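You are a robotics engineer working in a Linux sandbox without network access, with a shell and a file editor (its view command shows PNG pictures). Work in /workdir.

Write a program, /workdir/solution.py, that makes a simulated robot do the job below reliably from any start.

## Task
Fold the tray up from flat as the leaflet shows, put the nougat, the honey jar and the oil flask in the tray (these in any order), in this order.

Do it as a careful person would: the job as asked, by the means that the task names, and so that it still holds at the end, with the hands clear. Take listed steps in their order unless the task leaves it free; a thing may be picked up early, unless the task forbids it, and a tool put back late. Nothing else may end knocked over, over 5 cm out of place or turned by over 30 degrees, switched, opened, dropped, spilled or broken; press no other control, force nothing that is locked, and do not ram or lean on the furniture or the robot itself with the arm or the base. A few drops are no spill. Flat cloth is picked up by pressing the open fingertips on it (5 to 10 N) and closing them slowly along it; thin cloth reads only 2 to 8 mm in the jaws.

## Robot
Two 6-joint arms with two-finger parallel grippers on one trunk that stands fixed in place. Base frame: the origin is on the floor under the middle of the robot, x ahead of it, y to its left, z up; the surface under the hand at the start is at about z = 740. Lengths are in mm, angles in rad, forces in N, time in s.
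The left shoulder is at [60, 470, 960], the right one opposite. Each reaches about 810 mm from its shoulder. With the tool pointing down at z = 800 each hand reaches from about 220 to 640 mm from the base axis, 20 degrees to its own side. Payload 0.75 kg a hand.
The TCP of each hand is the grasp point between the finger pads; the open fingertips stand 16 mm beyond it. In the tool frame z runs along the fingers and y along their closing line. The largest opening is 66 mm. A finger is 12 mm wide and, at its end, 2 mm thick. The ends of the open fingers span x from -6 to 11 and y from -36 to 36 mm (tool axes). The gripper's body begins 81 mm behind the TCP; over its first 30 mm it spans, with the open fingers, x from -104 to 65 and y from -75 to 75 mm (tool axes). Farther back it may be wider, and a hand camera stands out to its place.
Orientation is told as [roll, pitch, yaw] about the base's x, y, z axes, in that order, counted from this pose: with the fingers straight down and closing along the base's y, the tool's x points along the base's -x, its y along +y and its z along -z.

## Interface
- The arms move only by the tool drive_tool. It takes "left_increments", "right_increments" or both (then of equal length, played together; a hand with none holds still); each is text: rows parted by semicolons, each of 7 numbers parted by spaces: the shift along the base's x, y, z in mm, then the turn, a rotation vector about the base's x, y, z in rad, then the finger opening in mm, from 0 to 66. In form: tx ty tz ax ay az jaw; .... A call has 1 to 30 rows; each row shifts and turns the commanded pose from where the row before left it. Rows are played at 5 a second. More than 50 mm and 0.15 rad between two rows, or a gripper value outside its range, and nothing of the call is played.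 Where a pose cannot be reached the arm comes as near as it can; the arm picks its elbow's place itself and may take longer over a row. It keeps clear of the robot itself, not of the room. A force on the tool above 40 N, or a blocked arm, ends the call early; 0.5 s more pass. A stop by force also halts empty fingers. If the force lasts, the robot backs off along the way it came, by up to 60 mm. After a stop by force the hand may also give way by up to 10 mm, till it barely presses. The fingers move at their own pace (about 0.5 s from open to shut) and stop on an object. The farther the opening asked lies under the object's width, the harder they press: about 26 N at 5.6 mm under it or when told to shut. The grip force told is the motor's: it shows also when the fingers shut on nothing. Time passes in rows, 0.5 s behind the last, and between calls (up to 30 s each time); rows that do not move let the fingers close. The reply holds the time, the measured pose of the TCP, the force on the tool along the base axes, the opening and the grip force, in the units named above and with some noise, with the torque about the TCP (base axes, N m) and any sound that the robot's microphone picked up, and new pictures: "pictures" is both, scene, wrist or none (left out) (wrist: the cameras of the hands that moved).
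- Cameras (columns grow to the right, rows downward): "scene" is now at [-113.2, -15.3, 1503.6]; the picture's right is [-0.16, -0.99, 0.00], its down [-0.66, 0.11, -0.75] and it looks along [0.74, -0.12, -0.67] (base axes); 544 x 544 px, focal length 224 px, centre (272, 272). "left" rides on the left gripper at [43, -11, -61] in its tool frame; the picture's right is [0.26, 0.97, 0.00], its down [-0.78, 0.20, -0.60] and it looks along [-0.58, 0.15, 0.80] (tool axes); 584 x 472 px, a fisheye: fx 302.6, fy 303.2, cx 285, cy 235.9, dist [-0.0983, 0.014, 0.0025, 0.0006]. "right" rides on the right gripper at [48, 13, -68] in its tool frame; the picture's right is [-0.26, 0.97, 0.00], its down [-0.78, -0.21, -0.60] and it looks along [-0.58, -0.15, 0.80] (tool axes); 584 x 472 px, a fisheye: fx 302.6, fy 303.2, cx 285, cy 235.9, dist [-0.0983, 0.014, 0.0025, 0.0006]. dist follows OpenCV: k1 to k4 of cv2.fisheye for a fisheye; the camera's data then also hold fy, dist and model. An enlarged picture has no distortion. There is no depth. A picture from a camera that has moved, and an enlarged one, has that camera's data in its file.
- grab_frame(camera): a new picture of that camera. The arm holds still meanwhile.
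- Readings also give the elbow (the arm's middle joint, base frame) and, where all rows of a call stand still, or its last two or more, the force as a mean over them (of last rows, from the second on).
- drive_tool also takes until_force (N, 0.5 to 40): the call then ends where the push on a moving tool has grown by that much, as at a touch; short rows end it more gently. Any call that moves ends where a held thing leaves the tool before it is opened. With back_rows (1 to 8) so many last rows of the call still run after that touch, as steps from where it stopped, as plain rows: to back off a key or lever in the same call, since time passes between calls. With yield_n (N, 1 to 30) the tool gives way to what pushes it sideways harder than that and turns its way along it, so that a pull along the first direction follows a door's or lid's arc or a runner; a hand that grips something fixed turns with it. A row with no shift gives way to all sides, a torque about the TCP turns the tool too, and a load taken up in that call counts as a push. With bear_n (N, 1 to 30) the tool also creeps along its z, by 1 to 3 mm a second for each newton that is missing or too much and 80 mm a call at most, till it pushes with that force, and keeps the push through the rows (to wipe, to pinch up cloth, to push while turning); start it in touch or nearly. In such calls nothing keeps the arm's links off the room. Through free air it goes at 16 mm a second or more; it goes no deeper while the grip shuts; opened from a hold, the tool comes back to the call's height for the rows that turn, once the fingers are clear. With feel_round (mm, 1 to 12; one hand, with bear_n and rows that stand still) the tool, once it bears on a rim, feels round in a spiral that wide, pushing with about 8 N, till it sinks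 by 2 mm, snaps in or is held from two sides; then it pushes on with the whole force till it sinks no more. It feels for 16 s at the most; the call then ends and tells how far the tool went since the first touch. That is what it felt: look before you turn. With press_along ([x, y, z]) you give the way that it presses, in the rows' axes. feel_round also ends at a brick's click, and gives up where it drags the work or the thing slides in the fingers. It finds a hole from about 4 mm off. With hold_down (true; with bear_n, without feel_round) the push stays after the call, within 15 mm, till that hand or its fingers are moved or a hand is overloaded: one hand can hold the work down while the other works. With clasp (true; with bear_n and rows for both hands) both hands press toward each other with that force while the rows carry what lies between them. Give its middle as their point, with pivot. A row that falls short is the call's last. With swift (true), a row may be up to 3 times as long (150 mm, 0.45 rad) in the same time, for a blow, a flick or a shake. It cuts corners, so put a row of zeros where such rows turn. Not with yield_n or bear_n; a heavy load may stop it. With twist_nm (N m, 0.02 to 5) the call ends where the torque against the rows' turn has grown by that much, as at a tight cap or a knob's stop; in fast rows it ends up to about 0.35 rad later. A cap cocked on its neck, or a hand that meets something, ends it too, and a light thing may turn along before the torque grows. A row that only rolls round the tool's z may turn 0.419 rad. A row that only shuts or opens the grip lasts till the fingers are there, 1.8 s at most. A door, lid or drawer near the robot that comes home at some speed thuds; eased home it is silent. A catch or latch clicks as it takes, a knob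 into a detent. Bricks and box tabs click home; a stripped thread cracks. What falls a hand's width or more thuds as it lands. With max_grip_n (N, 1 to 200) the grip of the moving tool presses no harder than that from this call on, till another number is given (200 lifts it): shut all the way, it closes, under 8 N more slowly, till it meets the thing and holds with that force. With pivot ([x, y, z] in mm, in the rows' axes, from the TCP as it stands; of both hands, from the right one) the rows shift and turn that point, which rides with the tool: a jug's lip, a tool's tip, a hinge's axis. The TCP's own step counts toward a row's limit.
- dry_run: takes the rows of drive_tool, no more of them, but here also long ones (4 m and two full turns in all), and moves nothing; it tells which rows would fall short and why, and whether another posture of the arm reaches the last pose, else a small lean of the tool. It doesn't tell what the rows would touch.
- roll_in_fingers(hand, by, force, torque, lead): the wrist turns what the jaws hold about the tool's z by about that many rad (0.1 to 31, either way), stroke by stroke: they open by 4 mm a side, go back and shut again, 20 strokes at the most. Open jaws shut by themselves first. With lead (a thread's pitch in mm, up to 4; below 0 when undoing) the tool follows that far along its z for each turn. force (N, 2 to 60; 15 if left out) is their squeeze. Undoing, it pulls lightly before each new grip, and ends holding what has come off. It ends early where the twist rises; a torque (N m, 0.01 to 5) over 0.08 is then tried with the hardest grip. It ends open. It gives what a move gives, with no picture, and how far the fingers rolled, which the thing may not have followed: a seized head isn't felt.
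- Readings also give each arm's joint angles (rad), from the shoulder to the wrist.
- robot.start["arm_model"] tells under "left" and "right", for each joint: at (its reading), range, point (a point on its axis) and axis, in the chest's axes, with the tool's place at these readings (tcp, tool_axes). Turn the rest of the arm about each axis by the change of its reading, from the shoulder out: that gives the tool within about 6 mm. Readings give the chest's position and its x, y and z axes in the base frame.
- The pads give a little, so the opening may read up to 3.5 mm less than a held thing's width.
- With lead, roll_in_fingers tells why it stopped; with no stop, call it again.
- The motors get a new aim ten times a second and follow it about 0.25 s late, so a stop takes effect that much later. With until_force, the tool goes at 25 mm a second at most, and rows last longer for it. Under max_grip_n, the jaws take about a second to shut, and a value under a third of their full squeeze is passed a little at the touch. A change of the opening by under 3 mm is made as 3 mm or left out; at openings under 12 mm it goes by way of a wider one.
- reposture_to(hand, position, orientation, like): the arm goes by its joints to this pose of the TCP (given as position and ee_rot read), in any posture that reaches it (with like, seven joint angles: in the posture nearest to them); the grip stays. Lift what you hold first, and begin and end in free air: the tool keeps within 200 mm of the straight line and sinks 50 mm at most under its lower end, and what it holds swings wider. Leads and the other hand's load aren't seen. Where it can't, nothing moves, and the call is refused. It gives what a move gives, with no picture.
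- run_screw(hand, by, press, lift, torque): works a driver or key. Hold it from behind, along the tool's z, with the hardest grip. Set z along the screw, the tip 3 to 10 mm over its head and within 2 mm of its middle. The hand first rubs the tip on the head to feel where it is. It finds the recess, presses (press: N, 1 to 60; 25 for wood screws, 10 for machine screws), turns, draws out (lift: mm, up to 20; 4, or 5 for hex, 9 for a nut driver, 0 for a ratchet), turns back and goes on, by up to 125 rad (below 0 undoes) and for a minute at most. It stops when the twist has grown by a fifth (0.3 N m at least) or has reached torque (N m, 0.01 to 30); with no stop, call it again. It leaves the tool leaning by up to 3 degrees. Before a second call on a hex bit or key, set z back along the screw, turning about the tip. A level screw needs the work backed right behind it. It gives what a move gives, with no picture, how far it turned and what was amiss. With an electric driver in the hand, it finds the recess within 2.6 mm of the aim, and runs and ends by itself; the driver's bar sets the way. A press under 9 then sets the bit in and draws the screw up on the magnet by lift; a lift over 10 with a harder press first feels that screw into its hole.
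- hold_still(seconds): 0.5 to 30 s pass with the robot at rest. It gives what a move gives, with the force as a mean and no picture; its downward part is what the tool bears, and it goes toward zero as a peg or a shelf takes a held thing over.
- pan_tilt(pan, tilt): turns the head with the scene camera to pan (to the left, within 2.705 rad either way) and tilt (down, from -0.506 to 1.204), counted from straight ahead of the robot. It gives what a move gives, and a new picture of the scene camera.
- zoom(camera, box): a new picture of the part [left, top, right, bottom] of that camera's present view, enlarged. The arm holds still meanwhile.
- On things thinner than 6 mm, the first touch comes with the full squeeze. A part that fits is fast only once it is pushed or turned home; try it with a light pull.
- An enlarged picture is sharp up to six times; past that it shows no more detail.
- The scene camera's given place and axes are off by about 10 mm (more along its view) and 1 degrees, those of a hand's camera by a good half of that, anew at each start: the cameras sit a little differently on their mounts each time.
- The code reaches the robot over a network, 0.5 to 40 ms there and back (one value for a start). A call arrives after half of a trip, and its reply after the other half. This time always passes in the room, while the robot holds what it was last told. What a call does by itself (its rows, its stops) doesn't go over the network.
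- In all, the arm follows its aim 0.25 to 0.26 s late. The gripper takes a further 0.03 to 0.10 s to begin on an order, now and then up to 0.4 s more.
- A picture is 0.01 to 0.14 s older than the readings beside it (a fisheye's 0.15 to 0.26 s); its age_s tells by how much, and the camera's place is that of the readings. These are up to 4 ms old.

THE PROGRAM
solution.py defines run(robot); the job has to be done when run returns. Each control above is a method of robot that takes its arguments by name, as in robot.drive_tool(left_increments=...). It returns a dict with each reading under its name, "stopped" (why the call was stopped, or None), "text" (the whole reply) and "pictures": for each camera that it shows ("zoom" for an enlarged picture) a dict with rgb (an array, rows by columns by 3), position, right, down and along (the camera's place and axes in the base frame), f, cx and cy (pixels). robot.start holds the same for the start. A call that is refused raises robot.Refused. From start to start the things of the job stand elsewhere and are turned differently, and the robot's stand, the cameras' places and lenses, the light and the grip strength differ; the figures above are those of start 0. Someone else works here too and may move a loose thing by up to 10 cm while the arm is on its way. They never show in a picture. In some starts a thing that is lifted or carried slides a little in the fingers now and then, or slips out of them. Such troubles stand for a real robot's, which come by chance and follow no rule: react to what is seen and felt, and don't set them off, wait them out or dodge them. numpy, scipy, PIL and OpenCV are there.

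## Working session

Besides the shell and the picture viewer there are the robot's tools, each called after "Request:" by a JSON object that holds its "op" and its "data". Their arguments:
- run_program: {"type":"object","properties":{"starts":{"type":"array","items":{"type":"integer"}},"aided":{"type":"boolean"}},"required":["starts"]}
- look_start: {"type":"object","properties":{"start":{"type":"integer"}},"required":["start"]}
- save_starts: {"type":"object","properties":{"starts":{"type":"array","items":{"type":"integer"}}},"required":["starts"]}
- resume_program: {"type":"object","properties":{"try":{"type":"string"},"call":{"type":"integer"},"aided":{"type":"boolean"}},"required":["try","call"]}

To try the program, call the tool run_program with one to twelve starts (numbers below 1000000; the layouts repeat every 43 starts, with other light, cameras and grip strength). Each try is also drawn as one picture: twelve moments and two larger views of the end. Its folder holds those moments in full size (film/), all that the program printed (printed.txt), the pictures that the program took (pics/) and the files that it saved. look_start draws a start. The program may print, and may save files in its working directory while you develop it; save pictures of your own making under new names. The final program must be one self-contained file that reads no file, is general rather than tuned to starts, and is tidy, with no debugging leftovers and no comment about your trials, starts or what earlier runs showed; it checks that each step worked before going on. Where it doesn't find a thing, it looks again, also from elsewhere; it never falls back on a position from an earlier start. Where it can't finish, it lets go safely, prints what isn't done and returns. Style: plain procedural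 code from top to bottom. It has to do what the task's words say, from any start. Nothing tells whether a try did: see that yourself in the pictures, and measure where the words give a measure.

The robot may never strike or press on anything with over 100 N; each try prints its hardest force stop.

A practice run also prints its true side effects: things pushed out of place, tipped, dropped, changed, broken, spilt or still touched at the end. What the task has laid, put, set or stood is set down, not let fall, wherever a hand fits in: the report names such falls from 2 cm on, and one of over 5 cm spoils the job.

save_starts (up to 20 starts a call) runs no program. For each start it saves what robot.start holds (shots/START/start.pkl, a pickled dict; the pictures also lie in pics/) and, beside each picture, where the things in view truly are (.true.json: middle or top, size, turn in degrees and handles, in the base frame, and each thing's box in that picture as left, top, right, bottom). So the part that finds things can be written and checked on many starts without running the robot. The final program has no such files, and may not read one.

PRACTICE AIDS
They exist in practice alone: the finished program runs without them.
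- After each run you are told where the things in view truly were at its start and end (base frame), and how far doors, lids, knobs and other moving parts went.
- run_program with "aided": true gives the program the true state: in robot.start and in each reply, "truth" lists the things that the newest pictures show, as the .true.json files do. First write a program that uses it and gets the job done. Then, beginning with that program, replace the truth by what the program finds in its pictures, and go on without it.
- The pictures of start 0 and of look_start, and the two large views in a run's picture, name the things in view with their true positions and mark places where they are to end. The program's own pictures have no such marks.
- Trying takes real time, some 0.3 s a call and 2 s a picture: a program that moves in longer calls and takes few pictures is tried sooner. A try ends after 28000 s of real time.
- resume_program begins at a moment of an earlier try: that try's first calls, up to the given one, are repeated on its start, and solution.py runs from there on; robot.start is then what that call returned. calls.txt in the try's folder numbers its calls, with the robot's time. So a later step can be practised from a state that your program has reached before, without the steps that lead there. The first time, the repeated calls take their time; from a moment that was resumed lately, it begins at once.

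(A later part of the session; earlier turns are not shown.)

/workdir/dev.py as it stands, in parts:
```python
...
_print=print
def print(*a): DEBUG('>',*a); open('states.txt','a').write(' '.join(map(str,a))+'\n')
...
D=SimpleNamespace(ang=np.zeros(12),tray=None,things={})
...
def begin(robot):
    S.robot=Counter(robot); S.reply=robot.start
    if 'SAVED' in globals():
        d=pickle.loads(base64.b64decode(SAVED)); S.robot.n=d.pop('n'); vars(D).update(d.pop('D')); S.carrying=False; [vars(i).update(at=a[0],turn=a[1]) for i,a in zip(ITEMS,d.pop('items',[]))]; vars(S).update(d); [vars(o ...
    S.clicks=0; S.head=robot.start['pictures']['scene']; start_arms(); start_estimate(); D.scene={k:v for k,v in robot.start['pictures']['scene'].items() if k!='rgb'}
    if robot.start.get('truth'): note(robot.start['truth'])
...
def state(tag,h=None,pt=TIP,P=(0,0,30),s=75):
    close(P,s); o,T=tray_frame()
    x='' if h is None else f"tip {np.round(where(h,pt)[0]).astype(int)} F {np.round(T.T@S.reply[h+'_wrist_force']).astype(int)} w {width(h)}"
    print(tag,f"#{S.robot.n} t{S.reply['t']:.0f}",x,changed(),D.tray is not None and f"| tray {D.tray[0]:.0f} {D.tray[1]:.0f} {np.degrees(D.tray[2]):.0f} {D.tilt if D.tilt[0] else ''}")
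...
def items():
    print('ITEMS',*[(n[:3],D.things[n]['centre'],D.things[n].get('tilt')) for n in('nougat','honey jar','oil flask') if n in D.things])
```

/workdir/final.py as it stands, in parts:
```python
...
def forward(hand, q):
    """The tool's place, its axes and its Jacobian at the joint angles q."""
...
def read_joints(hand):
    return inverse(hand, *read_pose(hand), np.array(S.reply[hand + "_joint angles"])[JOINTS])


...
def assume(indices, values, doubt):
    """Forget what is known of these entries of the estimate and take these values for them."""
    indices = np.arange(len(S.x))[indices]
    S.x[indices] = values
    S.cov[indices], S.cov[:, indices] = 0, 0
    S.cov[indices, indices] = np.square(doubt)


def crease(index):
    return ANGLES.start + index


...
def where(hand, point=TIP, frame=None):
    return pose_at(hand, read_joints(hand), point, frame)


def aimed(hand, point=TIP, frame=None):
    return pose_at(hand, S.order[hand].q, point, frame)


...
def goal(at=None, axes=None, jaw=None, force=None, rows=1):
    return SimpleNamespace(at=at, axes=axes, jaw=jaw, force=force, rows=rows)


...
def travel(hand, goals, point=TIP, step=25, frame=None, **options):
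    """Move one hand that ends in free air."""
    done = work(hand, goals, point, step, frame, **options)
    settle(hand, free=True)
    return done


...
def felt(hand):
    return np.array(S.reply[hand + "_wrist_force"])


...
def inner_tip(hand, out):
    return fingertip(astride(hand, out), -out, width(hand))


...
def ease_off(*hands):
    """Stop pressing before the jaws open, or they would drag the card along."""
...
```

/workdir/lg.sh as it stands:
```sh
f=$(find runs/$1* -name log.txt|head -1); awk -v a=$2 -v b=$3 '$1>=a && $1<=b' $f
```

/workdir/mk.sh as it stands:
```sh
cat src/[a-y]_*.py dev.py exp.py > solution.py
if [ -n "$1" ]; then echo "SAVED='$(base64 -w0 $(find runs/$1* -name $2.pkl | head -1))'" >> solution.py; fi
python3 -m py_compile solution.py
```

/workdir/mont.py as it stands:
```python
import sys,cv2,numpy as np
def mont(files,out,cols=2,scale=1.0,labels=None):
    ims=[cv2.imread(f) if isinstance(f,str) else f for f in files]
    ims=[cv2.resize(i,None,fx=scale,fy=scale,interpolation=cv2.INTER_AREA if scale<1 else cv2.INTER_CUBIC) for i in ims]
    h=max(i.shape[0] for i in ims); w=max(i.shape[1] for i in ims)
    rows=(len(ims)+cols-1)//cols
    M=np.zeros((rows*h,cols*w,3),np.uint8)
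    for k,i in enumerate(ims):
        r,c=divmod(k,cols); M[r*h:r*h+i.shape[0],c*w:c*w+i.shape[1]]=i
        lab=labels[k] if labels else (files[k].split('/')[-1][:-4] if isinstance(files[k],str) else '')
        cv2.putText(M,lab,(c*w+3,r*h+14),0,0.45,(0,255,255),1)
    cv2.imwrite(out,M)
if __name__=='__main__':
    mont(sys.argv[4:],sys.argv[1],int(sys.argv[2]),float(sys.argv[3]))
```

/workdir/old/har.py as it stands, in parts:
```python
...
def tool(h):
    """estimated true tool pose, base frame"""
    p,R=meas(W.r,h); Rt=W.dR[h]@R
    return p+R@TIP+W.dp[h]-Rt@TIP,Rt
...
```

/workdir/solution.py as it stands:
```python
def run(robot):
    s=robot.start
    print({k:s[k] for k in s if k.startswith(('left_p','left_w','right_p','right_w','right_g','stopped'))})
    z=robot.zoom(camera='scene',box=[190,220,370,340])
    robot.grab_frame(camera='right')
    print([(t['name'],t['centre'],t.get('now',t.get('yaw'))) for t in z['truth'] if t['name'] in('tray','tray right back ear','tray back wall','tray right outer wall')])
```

```bash
cd /workdir && python3 mont.py tmp/m.png 2 1.2 $(ls runs/095_start32/pics/*zoom.png | tail -1) $(ls runs/095_start32/pics/*right.png | tail -1) $(ls runs/096_start32/pics/*zoom.png | tail -1) $(ls runs/096_start32/pics/*right.png | tail -1); sh lg.sh 084_start32 182 230; grep -h "let_go\|ease_off" runs/07[0-8]*/log.txt | grep let_go | head -40
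```

```text
182 loosen_wall l n10 aim 75 57 35 err 0.8 -1.0 5.6 rot -0.6 -0.0 -0.8 F 0 0 0 | -2 -1 2 jaw 66 66.0 0 
182 loosen_wall r n10 aim -75 57 35 err -0.5 -2.3 5.0 rot -0.8 0.3 0.2 F 0 0 0 | 2 -0 2 jaw 66 66.0 0 
184 learn left 135 [ 0.  -0.2 -0.1] [0.  0.1 0. ] [ 0.  0. -0. -0.  0.  0.  0. -0. -0. -0. -0. -0.]
186 learn right 128 [-0.2 -0.   0.1] [-0.1  0.  -0. ] [ 0. -0.  0.  0. -0.  0. -0.  0.  0.  0.  0.  0.]
187 loosen_wall l n3 aim 75 57 9 err -0.1 0.9 0.8 rot -0.2 -0.0 0.2 F 0 0 0 | 1 2 2 jaw 66 66.0 0 
188 loosen_wall r n3 aim -75 57 9 err -0.2 1.8 -1.6 rot 0.1 -0.0 0.2 F 0 0 0 | 1 -1 2 jaw 66 66.0 0 
189 loosen_wall r n1 aim -75 57 9 err 0.0 0.4 -1.3 rot 0.0 -0.0 -0.2 F 0 0 0 | 0 -0 -2 jaw 66 66.0 0 
190 nip l n3 aim 75 58 2 err -0.1 0.4 1.8 rot 0.4 0.4 0.1 F 0 0 -8 0 0 0| 12 5 28 jaw 66 66.0 0 
191 nip l n1 aim 75 58 4 err 0.8 0.0 -0.3 rot 0.3 0.1 0.7 F 0 0 -25 3 1 20| 3 -0 18 jaw 66 66.0 0 
192 nip l n1 aim 75 58 4 err 1.5 0.2 -0.7 rot 0.4 0.2 1.2 F 0 0 -25 3 1 14| 3 1 23 jaw 66 66.0 0 
193 nip l n4 aim 76 56 3 err -0.7 3.3 -0.0 rot 0.1 0.3 -0.6 F 0 0 -25 3 1 13| 7 8 25 jaw 59 59.4 0 
194 nip l n1 aim 76 56 3 err -0.6 3.4 -0.0 rot 0.0 0.1 -0.6 F 0 0 -25 4 3 13| 2 2 27 jaw 59 59.4 0 
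195 nip l n3 aim 76 59 3 err -0.6 3.6 -0.1 rot -0.1 0.2 0.5 F 0 0 -25 4 3 14| -1 2 17 jaw 56 58.7 10 
196 nip l n1 aim 76 59 3 err -0.6 3.4 -0.1 rot 0.1 0.1 0.1 F 0 0 -25 4 3 8| 3 5 25 jaw 56 58.7 10 
197 nip l n6 aim 76 59 3 err -0.5 3.3 0.2 rot -0.4 0.2 -0.1 F 0 0 -25 4 3 8| 0 3 23 jaw 52 58.4 12 
198 nip r n3 aim -75 57 2 err 1.4 -0.5 0.0 rot 0.0 -0.4 -0.3 F 0 0 -8 0 0 0| -5 3 17 jaw 66 65.3 0 
199 nip r n1 aim -74 57 2 err 0.1 0.2 0.0 rot 0.0 -0.2 0.1 F 0 0 -25 0 0 11| -1 1 23 jaw 66 65.7 0 
200 nip r n4 aim -73 55 2 err -0.2 0.8 -0.1 rot -0.1 -0.1 0.1 F 0 0 -25 0 0 10| -5 3 22 jaw 61 63.4 9 
201 nip r n1 aim -73 55 2 err -0.1 0.8 -0.1 rot -0.1 -0.1 0.1 F 0 0 -25 0 0 7| -6 3 24 jaw 61 63.4 9 
202 nip r n3 aim -73 56 2 err -0.1 0.9 -0.1 rot -0.2 -0.3 0.2 F 0 0 -25 -0 0 7| -2 3 21 jaw 57 63.4 13 
203 nip r n1 aim -73 56 2 err -0.1 0.9 -0.1 rot -0.1 -0.2 0.2 F 0 0 -25 -0 0 3| -2 3 25 jaw 57 63.4 13 
204 nip r n6 aim -73 56 2 err -0.0 0.8 -0.1 rot -0.1 -0.2 0.3 F 0 0 -25 -0 0 3| -3 2 27 jaw 54 63.4 13 
205 ease_off l n2 aim 71 92 7 err -0.5 1.6 -0.3 rot -0.0 0.2 -0.3 F 0 0 -2 0 0 0| 1 0 12 jaw 52 55.4 6 
206 ease_off l n2 aim 71 92 9 err -0.4 2.3 -2.7 rot 0.1 -0.0 -0.1 F 0 0 -2 0 0 0| -3 -2 -2 jaw 52 54.5 2 
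207 ease_off l n2 aim 71 94 7 err 0.6 0.3 0.6 rot -0.1 -0.0 0.1 F 0 0 0 | -4 -4 -2 jaw 58 58.1 0 
208 loosen_wall r n2 aim -73 56 2 err -0.1 1.0 0.2 rot -0.2 -0.4 0.2 F 0 0 -25 -0 0 5| -3 3 23 jaw 54 63.0 12 
209 loosen_wall l n4 aim 75 57 8 err 2.7 1.8 -3.4 rot 0.2 -0.4 0.1 F 0 0 0 | -4 -4 -4 jaw 66 66.0 0 
210 nip l n3 aim 78 59 2 err 0.0 0.0 0.6 rot -0.4 -0.1 -0.3 F 0 0 -8 0 0 0| 2 0 11 jaw 66 66.0 0 
211 nip l n1 aim 78 59 3 err 0.1 -0.1 -0.0 rot -0.1 -0.0 -0.1 F 0 0 -25 0 0 10| -0 -1 18 jaw 66 66.0 0 
212 nip l n1 aim 78 59 3 err 0.2 -0.1 -0.1 rot -0.2 -0.1 -0.2 F 0 0 -25 0 0 5| -1 -1 22 jaw 66 66.0 0 
213 nip l n1 aim 78 59 3 err 0.2 -0.2 0.0 rot -0.2 0.2 -0.3 F 0 0 -25 0 0 2| -1 -3 24 jaw 66 66.0 0 
214 nip l n4 aim 78 56 3 err 0.4 1.0 0.2 rot -0.4 0.1 -0.4 F 0 0 -25 0 0 2| 1 3 26 jaw 59 60.4 3 
215 nip l n3 aim 78 58 3 err 0.3 1.0 0.2 rot -0.8 -0.1 -1.0 F 0 0 -25 0 0 3| 1 2 20 jaw 56 60.1 13 
216 nip l n1 aim 78 59 3 err 0.4 1.0 0.1 rot -0.6 -0.2 -1.1 F 0 0 -25 0 0 -1| 1 3 24 jaw 56 60.1 13 
217 nip l n6 aim 78 59 3 err 0.4 0.9 0.1 rot -0.5 -0.1 -1.2 F 0 0 -25 0 0 -2| 2 2 30 jaw 52 60.1 13 
218 nip l n1 aim 78 59 3 err 0.4 0.9 0.1 rot -0.5 -0.1 -1.2 F 0 0 -25 0 0 2| 3 3 26 jaw 52 60.1 12 
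219 rock l n2 aim 78 59 3 err 0.4 0.7 0.3 rot -0.7 0.2 -0.9 F -0 -2 -25 0 0 4| 2 5 21 jaw 46 58.4 12 
219 rock r n2 aim -73 57 2 err 0.2 -0.2 0.1 rot -0.3 -0.3 0.3 F -0 -2 -25 -0 0 6| -4 4 25 jaw 46 62.7 10 
220 rock l n2 aim 79 61 3 err 0.5 2.0 -0.6 rot -0.1 0.1 -0.5 F -0 -2 -25 0 0 1| 1 3 26 jaw 46 53.5 11 
220 rock r n2 aim -73 57 2 err -0.3 -0.4 0.1 rot -0.2 -0.3 0.4 F -0 -2 -25 -0 0 6| -7 6 25 jaw 46 62.4 12 
221 rock l n2 aim 79 65 3 err 0.2 1.7 0.0 rot -0.1 -0.1 -0.5 F -0 -2 -25 0 0 1| -0 4 23 jaw 46 49.8 13 
221 rock r n2 aim -73 57 2 err -0.1 -0.0 -0.1 rot -0.2 -0.2 0.4 F -0 -2 -25 -1 1 6| -3 5 24 jaw 46 62.0 11 
222 rock l n2 aim 79 69 3 err -0.0 0.0 0.2 rot -0.6 -0.0 -0.4 F -0 -2 -25 0 0 -0| -0 3 22 jaw 46 49.5 11 
222 rock r n2 aim -74 57 2 err 0.2 -0.5 -0.1 rot -0.3 -0.4 0.5 F -0 -2 -25 -1 1 5| -4 5 24 jaw 46 61.4 12 
223 rock l n2 aim 79 69 3 err 0.0 -0.4 -0.1 rot -0.6 0.1 -0.3 F -0 -2 -25 0 0 -2| -1 6 24 jaw 46 48.8 12 
223 rock r n2 aim -73 57 2 err -0.8 2.4 -0.3 rot 0.6 0.0 -0.0 F -0 -2 -25 -1 1 4| -4 5 27 jaw 46 56.8 9 
224 rock l n2 aim 79 69 3 err -0.8 0.1 -0.1 rot -1.6 0.4 -1.3 F -0 -2 -25 0 0 -3| 1 6 29 jaw 46 48.8 11 
224 rock r n2 aim -74 61 3 err -0.5 4.7 -1.3 rot 0.6 0.2 -0.5 F -0 -2 -25 -1 1 6| -0 4 21 jaw 46 49.2 11 
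226 ease_off l n2 aim 75 92 14 err -0.2 0.5 0.5 rot -0.2 0.2 -0.5 F 0 0 -2 0 0 -0| -1 -2 10 jaw 46 47.9 8 
226 ease_off r n2 aim -70 91 17 err 0.0 0.3 0.3 rot 0.1 -0.2 0.0 F 0 0 -2 -0 0 0| -0 0 11 jaw 46 48.8 9 
227 ease_off l n2 aim 75 92 14 err -0.4 1.2 1.4 rot 0.1 0.1 0.2 F 0 0 0 | -1 -0 5 jaw 52 51.8 0 
227 ease_off r n2 aim -70 91 17 err 0.5 0.3 0.5 rot 0.1 -0.1 -0.4 F 0 0 0 | 1 0 7 jaw 53 52.1 0 
228 let_go l n3 aim 75 92 17 err -0.4 4.2 1.0 rot 0.7 -0.2 0.4 F 0 0 0 | -3 -1 1 jaw 66 65.3 0 
228 let_go r n3 aim -70 91 20 err 1.3 3.3 0.7 rot 0.6 0.2 -0.7 F 0 0 0 | 2 -0 2 jaw 66 65.3 0 
229 rise l n7 aim 74 96 100 err 3.2 -2.6 -4.4 rot 0.1 -0.6 0.5 F 0 0 0 | 0 0 -4 jaw 66 66.0 0 
230 rise r n6 aim -69 94 100 err -2.2 -3.7 -6.0 rot -0.2 0.7 -0.0 F 0 0 0 | 1 -1 -4 jaw 66 66.0 0 
230 > loose True #230 t292  N=18 | tray 381 10 87 
168 let_go l n3 aim 72 88 9 err 0.5 1.5 0.0 rot 0.3 -0.2 0.1 F 0 0 0 | -6 -3 -5 jaw 66 65.6 0 
168 let_go r n3 aim -68 89 14 err -0.2 1.2 -2.7 rot 0.2 0.4 0.3 F 0 0 0 | 2 -2 -4 jaw 66 66.0 0 
220 let_go l n3 aim 72 90 17 err -1.4 1.9 0.3 rot 0.0 0.0 0.5 F 0 0 0 | -4 -2 -1 jaw 66 65.6 0 
220 let_go r n3 aim -70 90 20 err -0.0 0.6 0.7 rot 0.5 0.4 -0.7 F 0 0 0 | 1 0 -1 jaw 66 66.0 0 
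310 let_go l n3 aim 70 -88 17 err 0.4 -2.3 0.9 rot -0.2 -0.1 -0.2 F 0 0 0 | -4 -5 -3 jaw 66 65.6 0 
310 let_go r n3 aim -74 -89 19 err -1.5 -2.6 1.4 rot -0.3 -0.4 0.0 F 0 0 0 | 3 -4 -1 jaw 66 65.6 0 
511 let_go l n3 aim 193 1 15 err 7.1 -1.9 1.0 rot 0.4 -0.9 -0.4 F 0 0 0 | 2 -1 4 jaw 66 64.4 0 
537 let_go l n3 aim 197 -1 17 err 7.8 -2.4 -0.2 rot 0.5 -1.1 -0.2 F 0 0 0 | 3 0 2 jaw 66 65.2 0 
588 let_go l n3 aim 115 5 7 err 6.8 -2.2 -2.7 rot 0.4 -0.6 0.0 F 0 0 0 | 2 1 2 jaw 43 42.8 0 
609 let_go r n3 aim -39 -67 32 err -1.2 1.5 -2.2 rot 0.4 0.1 0.1 F 0 0 0 | 1 0 -4 jaw 31 30.8 0 
653 let_go r n3 aim -194 1 17 err -7.1 -1.2 -0.3 rot 0.7 0.9 0.3 F 0 0 0 | 1 -3 -1 jaw 66 65.6 0 
701 let_go r n3 aim -116 7 6 err -10.4 -2.1 -1.6 rot 0.8 1.5 -0.2 F 0 0 0 | -5 3 11 jaw 43 42.0 0 
727 let_go l n3 aim 41 -68 30 err 0.4 0.6 -0.9 rot 0.3 -0.4 -0.3 F 0 0 0 | 0 1 -4 jaw 31 30.8 0 
233 let_go l n3 aim 73 91 18 err -1.5 1.4 0.4 rot 0.1 -0.3 0.7 F 0 0 0 | -4 -3 -2 jaw 66 65.5 0 
233 let_go r n3 aim -72 91 19 err 0.4 3.4 1.1 rot 0.5 0.0 -0.4 F 0 0 0 | 2 -0 1 jaw 66 65.2 0 
328 let_go l n3 aim 69 -89 18 err 1.8 -1.4 1.1 rot 0.1 0.1 0.3 F 0 0 0 | -1 -3 -2 jaw 66 65.8 0 
328 let_go r n3 aim -72 -89 19 err -0.5 -3.9 1.7 rot -0.4 0.1 0.2 F 0 0 0 | 1 -2 -1 jaw 66 65.8 0 
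521 let_go l n3 aim 196 -0 17 err 5.1 -2.0 -0.6 rot 0.4 -0.4 -0.2 F 0 0 0 | -3 -7 -2 jaw 66 65.5 0 
560 let_go l n3 aim 197 -2 18 err 6.4 -2.6 0.7 rot 0.6 -0.7 -0.4 F 0 0 0 | -0 -4 -1 jaw 66 65.2 0 
612 let_go l n3 aim 117 -4 13 err 0.6 2.0 -5.6 rot 0.5 -0.6 -0.1 F 0 0 0 | 3 2 -1 jaw 43 42.8 0 
638 let_go r n3 aim -39 -65 30 err -1.8 0.7 -0.8 rot 0.2 0.2 -0.1 F 0 0 0 | 2 -2 -4 jaw 31 30.8 0 
681 let_go r n3 aim -196 1 16 err -5.2 -1.3 0.1 rot 0.6 0.8 0.2 F 0 0 0 | -4 2 0 jaw 66 65.2 0 
731 let_go r n3 aim -113 3 8 err -9.8 -2.9 -3.7 rot 0.7 1.5 0.2 F 0 0 0 | -2 1 6 jaw 43 41.7 0 
757 let_go l n3 aim 40 -67 30 err 1.2 1.8 -2.8 rot 0.4 -0.3 0.2 F 0 0 0 | -0 0 -4 jaw 31 30.8 0 
227 let_go l n3 aim 72 92 16 err -0.6 2.8 0.9 rot 0.0 -0.1 0.1 F 0 0 0 | -3 -2 -2 jaw 66 65.8 0 
227 let_go r n3 aim -70 91 18 err 1.1 2.4 2.1 rot 0.8 0.2 -0.7 F 0 0 0 | 3 -4 0 jaw 66 65.3 0 
318 let_go l n3 aim 72 -89 17 err 1.1 -2.5 1.3 rot 0.1 -0.0 -0.5 F 0 0 0 | -3 -4 -1 jaw 66 66.0 0 
318 let_go r n3 aim -71 -89 20 err -2.0 -2.8 0.6 rot 0.2 -0.1 0.2 F 0 0 0 | 3 -5 -2 jaw 66 65.3 0 
513 let_go l n3 aim 196 1 16 err 4.5 -3.4 -0.0 rot 0.2 -0.4 -0.2 F 0 0 0 | -1 -4 -3 jaw 66 65.3 0 
554 let_go l n3 aim 197 -3 19 err 0.0 -1.0 -1.6 rot 0.2 0.0 -0.7 F 0 0 0 | -4 -6 -3 jaw 66 65.8 0 
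604 let_go l n3 aim 117 -2 23 err -0.5 -0.8 0.5 rot -0.1 0.2 0.0 F 0 0 0 | 1 -1 -4 jaw 44 43.4 0 
630 let_go r n3 aim -37 -64 28 err -4.5 1.0 -5.6 rot 0.3 0.6 0.2 F 0 0 0 | 5 -7 -4 jaw 31 30.9 0 
680 let_go r n3 aim -197 2 16 err -7.4 -1.2 0.1 rot 0.6 1.0 0.3 F 0 0 0 | 1 -3 -1 jaw 66 65.3 0 
731 let_go r n3 aim -115 1 21 err -1.9 1.2 -4.0 rot 0.4 0.5 0.2 F 0 0 0 | 0 -1 -4 jaw 43 42.9 0 
755 let_go l n3 aim 39 -64 22 err 3.4 2.6 -7.3 rot 0.7 -0.8 0.1 F 0 0 0 | -5 -5 -3 jaw 31 30.9 0 
231 let_go l n3 aim 74 90 18 err -1.0 3.5 0.9 rot 0.3 0.2 -0.1 F 0 0 0 | -3 -1 -3 jaw 66 65.3 0 
231 let_go r n3 aim -71 91 19 err 1.4 2.0 0.3 rot 0.0 -0.0 0.2 F 0 0 0 | 5 -3 -1 jaw 66 65.5 0 
323 let_go l n3 aim 72 -88 18 err 1.4 -1.3 1.0 rot 0.2 0.1 0.1 F 0 0 0 | -4 -4 -2 jaw 66 65.9 0 
323 let_go r n3 aim -70 -89 20 err -1.0 -2.0 1.3 rot 0.0 -0.1 0.1 F 0 0 0 | 3 -3 -2 jaw 66 65.3 0 
513 let_go l n3 aim 197 1 17 err 7.6 -2.3 -0.3 rot 0.5 -1.0 0.2 F 0 0 0 | 4 -0 5 jaw 66 64.4 0 
```

View /workdir/tmp/m.png

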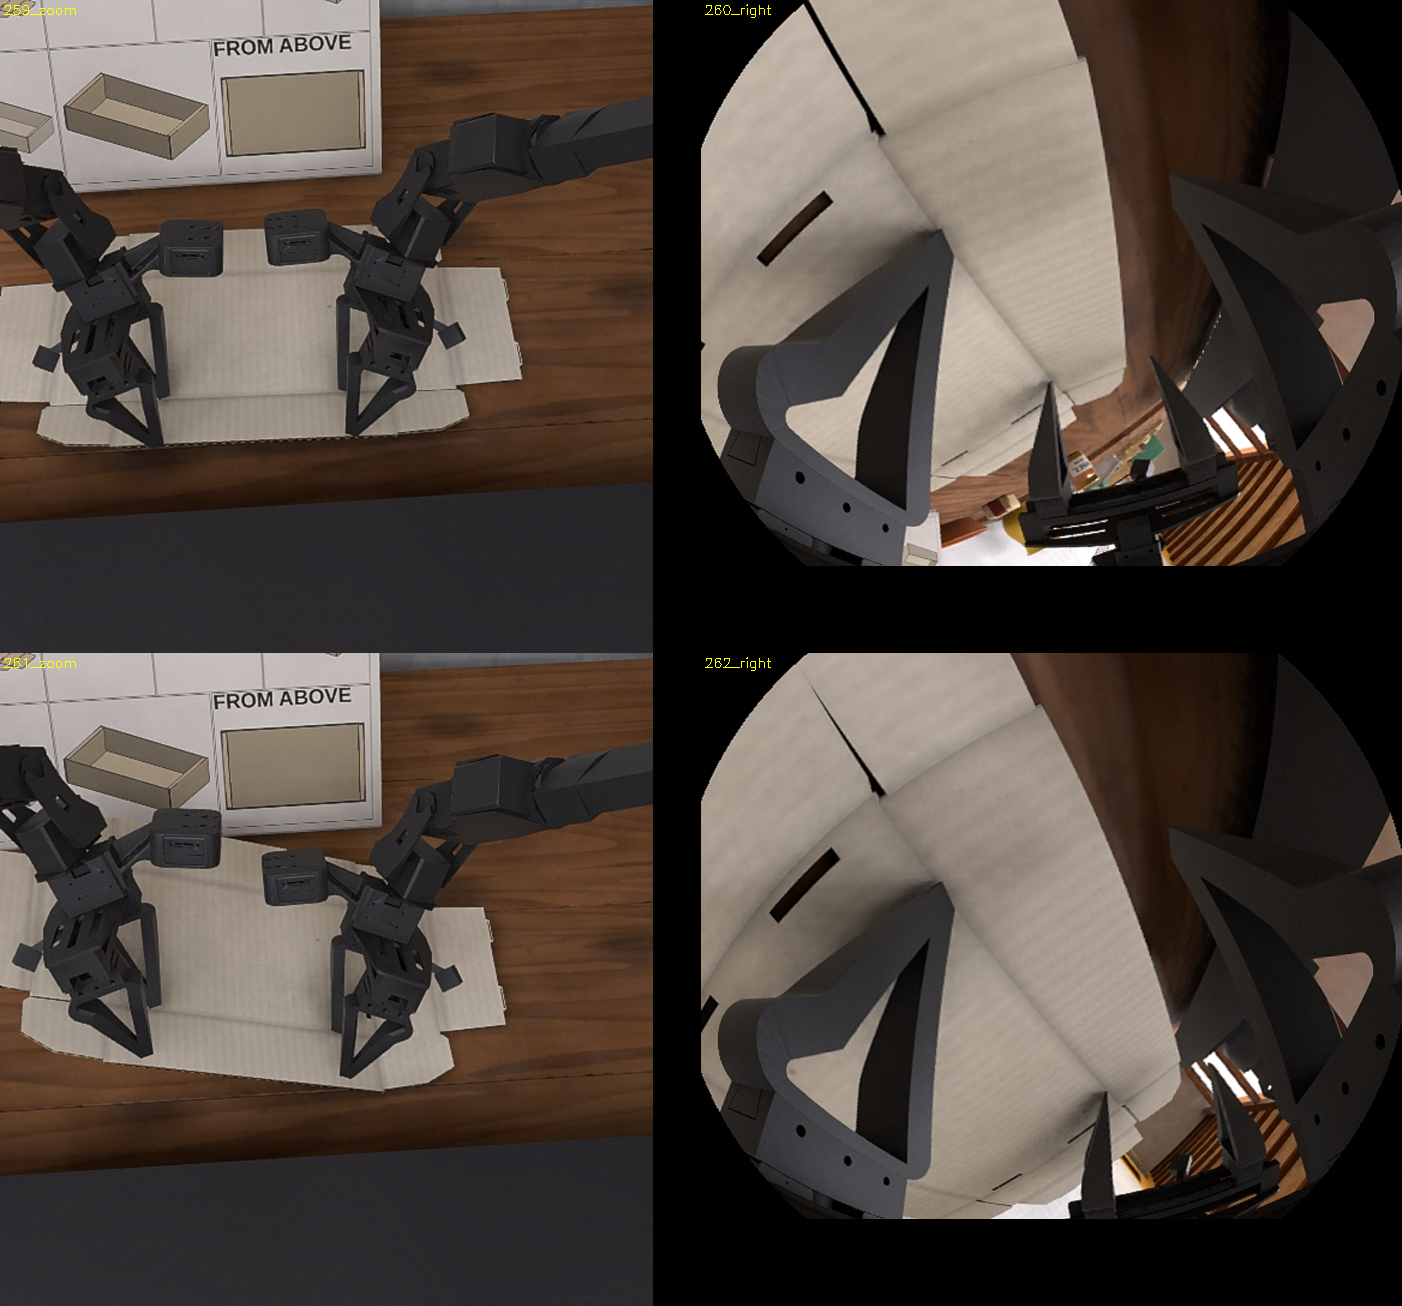

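```bash
cd /workdir && cat > exp.py <<'E'
ZOOM=True
def run(robot):
    begin(robot); S.robot.n=219
    assume(TRAY,[388,4,np.radians(89)],[2,2,0.01]); assume([crease(0)],41,3)
    out=np.array([0,1.,0])
    for h,o in S.order.items():
        o.q=read_joints(h); o.slack,o.load,o.extra=np.zeros((3,6)); o.trim=NO_FORCE; o.jaw=46
        o.force=np.array([0,0,-25.]); _,tool,J=forward(h,o.q); o.load=J.T@np.r_[o.force,np.cross(tool@inner_tip(h,out),o.force)]/STIFFNESS
        state('resumed '+h,h,inner_tip(h,out))
    ease_off(LEFT)
    state('eased',LEFT,inner_tip(LEFT,out))
    travel(LEFT,[goal(aimed(LEFT)[0]+[0,0,3],jaw=OPEN,rows=3)])
    state('open',LEFT,inner_tip(LEFT,out))
    for k in range(8):
        travel(LEFT,[goal(aimed(LEFT)[0]+[0,0,5],rows=2)])
        state('up',LEFT,inner_tip(LEFT,out)); print('   right',where(RIGHT,inner_tip(RIGHT,out))[0],felt(RIGHT),D.tilt)
    _print(open('states.txt').read())
E
sh mk.sh 084_start32 slid
```

```text
(no output)
```

Request:
{"op": "resume_program", "data": {"try": "083_start32", "call": 219, "aided": true}}

```text
start 32: the program ran to its end; ended at 277 s after 26 calls; force stops 2, the hardest at 40 N; side effects: wg tray front is still touched; picture: runs/097_start32/film.png
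truly, at the start (base frame, mm): tray middle [240.0, 7.0, 741.0], turned -109.0 degrees; nougat middle [489.0, 172.0, 756.0], turned -127.0 degrees; tray inside top [243.0, 5.0, 743.0], turned -109.0 degrees; honey jar middle [407.0, 320.0, 772.0], turned -64.0 degrees; oil flask middle [285.0, -402.0, 803.0], turned -158.0 degrees; tray left back ear middle [374.0, 112.0, 741.0], turned to 0.0 degrees (shut 90.0, open 0.0); tray left inner wall middle [308.0, 199.0, 741.0], turned to 0.0 degrees (shut 90.0, open 0.0); tray left wall top middle [298.0, 171.0, 741.0], turned to 0.0 degrees (shut 90.0, open 0.0); tray left outer wall middle [288.0, 143.0, 741.0], turned to 0.0 degrees (shut 90.0, open 0.0); tray right back ear middle [278.0, -160.0, 741.0], turned to 0.0 degrees (shut 90.0, open 0.0); tray left front ear middle [201.0, 173.0, 741.0], turned to 0.0 degrees (shut 90.0, open 0.0); tray back wall middle [327.0, -24.0, 741.0], turned to 0.0 degrees (shut 90.0, open 0.0); tray right outer wall middle [191.0, -130.0, 741.0], turned to 0.0 degrees (shut 90.0, open 0.0); tray right wall top middle [181.0, -158.0, 741.0], turned to 0.0 degrees (shut 90.0, open 0.0); gift tray leaflet middle [667.0, 80.0, 873.0], turned -89.0 degrees; tray right inner wall middle [172.0, -186.0, 741.0], turned to 0.0 degrees (shut 90.0, open 0.0)
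truly, at the end (base frame, mm): tray middle [383.0, 5.0, 742.0], turned -90.0 degrees; nougat middle [558.0, 491.0, 756.0], turned -180.0 degrees; tray inside top [387.0, 5.0, 743.0], turned -90.0 degrees; honey jar middle [400.0, 490.0, 772.0], turned -34.0 degrees; oil flask middle [340.0, -491.0, 803.0], turned 172.0 degrees; tray right front ear middle [296.0, -140.0, 756.0], turned to 1.0 degrees (shut 90.0, open 0.0); tray left front ear middle [294.0, 149.0, 756.0], turned to -0.3 degrees (shut 90.0, open 0.0); tray front wall middle [294.0, 4.0, 757.0], turned to 34.6 degrees (shut 90.0, open 0.0); tray right outer wall middle [383.0, -140.0, 742.0], turned to 0.7 degrees (shut 90.0, open 0.0); tray left outer wall middle [382.0, 150.0, 742.0], turned to 0.7 degrees (shut 90.0, open 0.0); tray right wall top middle [384.0, -170.0, 742.0], turned to 0.0 degrees (shut 90.0, open 0.0); tray left wall top middle [382.0, 180.0, 742.0], turned to -0.4 degrees (shut 90.0, open 0.0); tray right inner wall middle [384.0, -200.0, 743.0], turned to 0.0 degrees (shut 90.0, open 0.0); tray left inner wall middle [381.0, 209.0, 742.0], turned to -0.3 degrees (shut 90.0, open 0.0); tray right back ear middle [475.0, -139.0, 742.0], turned to 1.0 degrees (shut 90.0, open 0.0); tray back wall middle [476.0, 5.0, 742.0], turned to -0.0 degrees (shut 90.0, open 0.0)
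truly, parts that move: tray left back ear turns from 90 (shut) to 0 (open) degrees: 0 at the start, 0 to 0 on the way, 0 at the end; tray left inner wall turns from 90 (shut) to 0 (open) degrees: 0 at the start, -0.3 to 0 on the way, -0.3 at the end; tray left wall top turns from 90 (shut) to 0 (open) degrees: 0 at the start, -0.4 to 0 on the way, -0.4 at the end; tray left outer wall turns from 90 (shut) to 0 (open) degrees: 0 at the start, 0 to 0.7 on the way, 0.7 at the end; tray right back ear turns from 90 (shut) to 0 (open) degrees: 0 at the start, 0 to 3.4 on the way, 1 at the end; tray left front ear turns from 90 (shut) to 0 (open) degrees: 0 at the start, -0.3 to 0 on the way, -0.3 at the end; tray back wall turns from 90 (shut) to 0 (open) degrees: 0 at the start, -0.2 to 0 on the way, -0 at the end; tray right outer wall turns from 90 (shut) to 0 (open) degrees: 0 at the start, 0 to 3.6 on the way, 0.7 at the end
resumed left #220 t263 tip [80 68  3] F [ 2  3 28] w 50.5 N=36 | tray 385 4 89 
resumed right #221 t263 tip [-77  70   3] F [-3  4 27] w 49.2  | tray 385 4 89 
eased #225 t266 tip [79 66  3] F [-2  0 -3] w 54.5  | tray 386 4 89 
  # 226 row 2 (right hand): the force on the tool passed its limit at 40 N (the re
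open #228 t268 tip [79 64  3] F [2 2 4] w 65.3  | tray 387 3 88 
up #230 t269 tip [79 65  3] F [-6 -6 -6] w 66.0  | tray 387 3 88 
   right [-77.8  69.3   3.2] [ 1.5  3.2 23.8] (0, 742.0)
up #232 t270 tip [79 66  4] F [-8 -4 -9] w 66.0  | tray 386 3 89 
   right [-77.7  69.7   3.4] [-0.2  1.3 25.1] (0, 742.0)
up #234 t271 tip [79 67  8] F [ -7  -5 -11] w 66.0 RF=1 Ro=1 | tray 386 4 89 (1, 744.0)
   right [-77.7  69.8   4. ] [ 1.3  0.1 25.4] (1, 744.0)
up #236 t272 tip [79 67 12] F [-10  -6 -14] w 66.0 RF=2 Ro=3 | tray 385 4 89 (3, 747.0)
   right [-77.5  69.8   5. ] [-1.  -0.9 27.6] (3, 747.0)
up #238 t273 tip [80 68 15] F [-11  -7 -14] w 66.0 RN=1 RF=3 Ro=4 | tray 385 5 89 (4, 749.0)
   right [-77.1  70.    5.5] [-0.3 -1.1 28.9] (4, 749.0)
  # 239 row 2 (right hand): the force on the tool passed its limit at 40 N (the re
up #241 t275 tip [79 66 21] F [1 0 2] w 66.0 N=35 RF=1 Ro=1 | tray 383 5 90 
   right [-78.4  71.2   3.7] [ 3.8  5.8 20.1] (0, 742.0)
up #243 t276 tip [82 68 21] F [ 1  1 -2] w 66.0  | tray 383 5 90 
   right [-78.5  71.2   3.7] [ 2.3  3.6 20.6] (0, 742.0)
up #245 t276 tip [82 69 23] F [-2 -2 -3] w 66.0  | tray 383 5 90 
   right [-78.5  71.3   3.7] [ 2.4  4.3 19.8] (0, 742.0)
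```

```bash
cd /workdir && grep -H "^cracked" runs/0[5-8]*/states.txt | awk '{f=$1; sub(/runs\//,"",f); sub(/\/states.txt:cracked/,"",f); $1=f; print}' | python3 -c "
import sys,re
import numpy as np
rows=[]
for l in sys.stdin:
    m=re.search(r'tip \[(.*?)\] F \[(.*?)\] w (\S+)(.*?)(\||$)',l)
    if not m: continue
    tip=np.array(m[1].split(),float); F=np.array(m[2].split(),float)
    e=re.search(r'[LR][NF]=(-?\d+)',m[4])
    rows.append((l.split()[0],tip,F,m[4].strip()))
print(len(rows))
for r in rows:
    a=[int(x) for x in re.findall(r'[LR][NF]=(-?\d+)',r[3])]
    if np.linalg.norm(r[2])>10 or (a and max(a)<80): print(r)
"; grep -h "passed its limit" runs/0[5-8]*/log.txt | wc -l; for f in runs/0[5-8]*/log.txt; do grep -A1 "passed its limit" $f | grep -v "passed\|^--" | awk -v f=$f '{print f,$1,$2,$3}'; done; ls -d runs/0[5-8]*/walls.pkl | wc -l;  ls -d runs/0[67]*/walls.pkl | tr '\n' ' '
```

```text
130
('089_start32', array([-126.,    1.,   18.]), array([-14.,   6.,  10.]), 'N=92 RN=34 Ro=1')
33
runs/067_start0/log.txt 578 roll_end l
runs/067_start0/log.txt 584 catch_tabs l
runs/067_start0/log.txt 588 catch_tabs l
runs/067_start0/log.txt 620 roll_end l
runs/067_start0/log.txt 661 roll_end l
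runs/067_start0/log.txt 667 catch_tabs l
runs/067_start0/log.txt 701 roll_end l
runs/067_start11/log.txt 340 > #
runs/067_start11/log.txt 616 roll_end l
runs/067_start11/log.txt 622 catch_tabs l
runs/067_start11/log.txt 626 catch_tabs l
runs/067_start11/log.txt 659 roll_end l
runs/067_start11/log.txt 700 roll_end l
runs/067_start11/log.txt 704 catch_tabs l
runs/067_start11/log.txt 706 catch_tabs l
runs/067_start11/log.txt 743 roll_end l
runs/067_start11/log.txt 747 catch_tabs l
runs/067_start11/log.txt 749 catch_tabs l
runs/067_start2/log.txt 235 let_go l
runs/067_start2/log.txt 602 roll_end l
runs/067_start2/log.txt 606 catch_tabs l
runs/067_start2/log.txt 642 roll_end l
runs/067_start2/log.txt 685 catch_tabs l
runs/067_start2/log.txt 720 roll_end l
runs/067_start2/log.txt 726 catch_tabs l
runs/067_start6/log.txt 280 rock l
runs/067_start6/log.txt 555 roll_end l
runs/067_start6/log.txt 596 roll_end l
runs/067_start6/log.txt 637 roll_end l
runs/067_start6/log.txt 675 roll_end l
runs/070_start8/log.txt 268 ease_off l
runs/077_start23/log.txt 804 swing r
runs/084_start32/log.txt 141 slide_blank l
34
runs/061_start11/walls.pkl runs/061_start3/walls.pkl runs/067_start0/walls.pkl runs/067_start1/walls.pkl runs/067_start11/walls.pkl runs/067_start2/walls.pkl runs/067_start6/walls.pkl runs/067_start7/walls.pkl runs/070_start0/walls.pkl runs/070_start11/walls.pkl runs/070_start2/walls.pkl runs/070_start4/walls.pkl runs/070_start6/walls.pkl runs/070_start8/walls.pkl runs/070_start9/walls.pkl runs/072_start5/walls.pkl runs/073_start10/walls.pkl runs/073_start12/walls.pkl runs/073_start13/walls.pkl runs/073_start14/walls.pkl runs/073_start15/walls.pkl runs/073_start16/walls.pkl runs/073_start17/walls.pkl runs/073_start18/walls.pkl runs/075_start19/walls.pkl runs/075_start20/walls.pkl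 runs/075_start21/walls.pkl runs/075_start22/walls.pkl runs/075_start23/walls.pkl runs/075_start24/walls.pkl runs/075_start25/walls.pkl runs/075_start26/walls.pkl 
```

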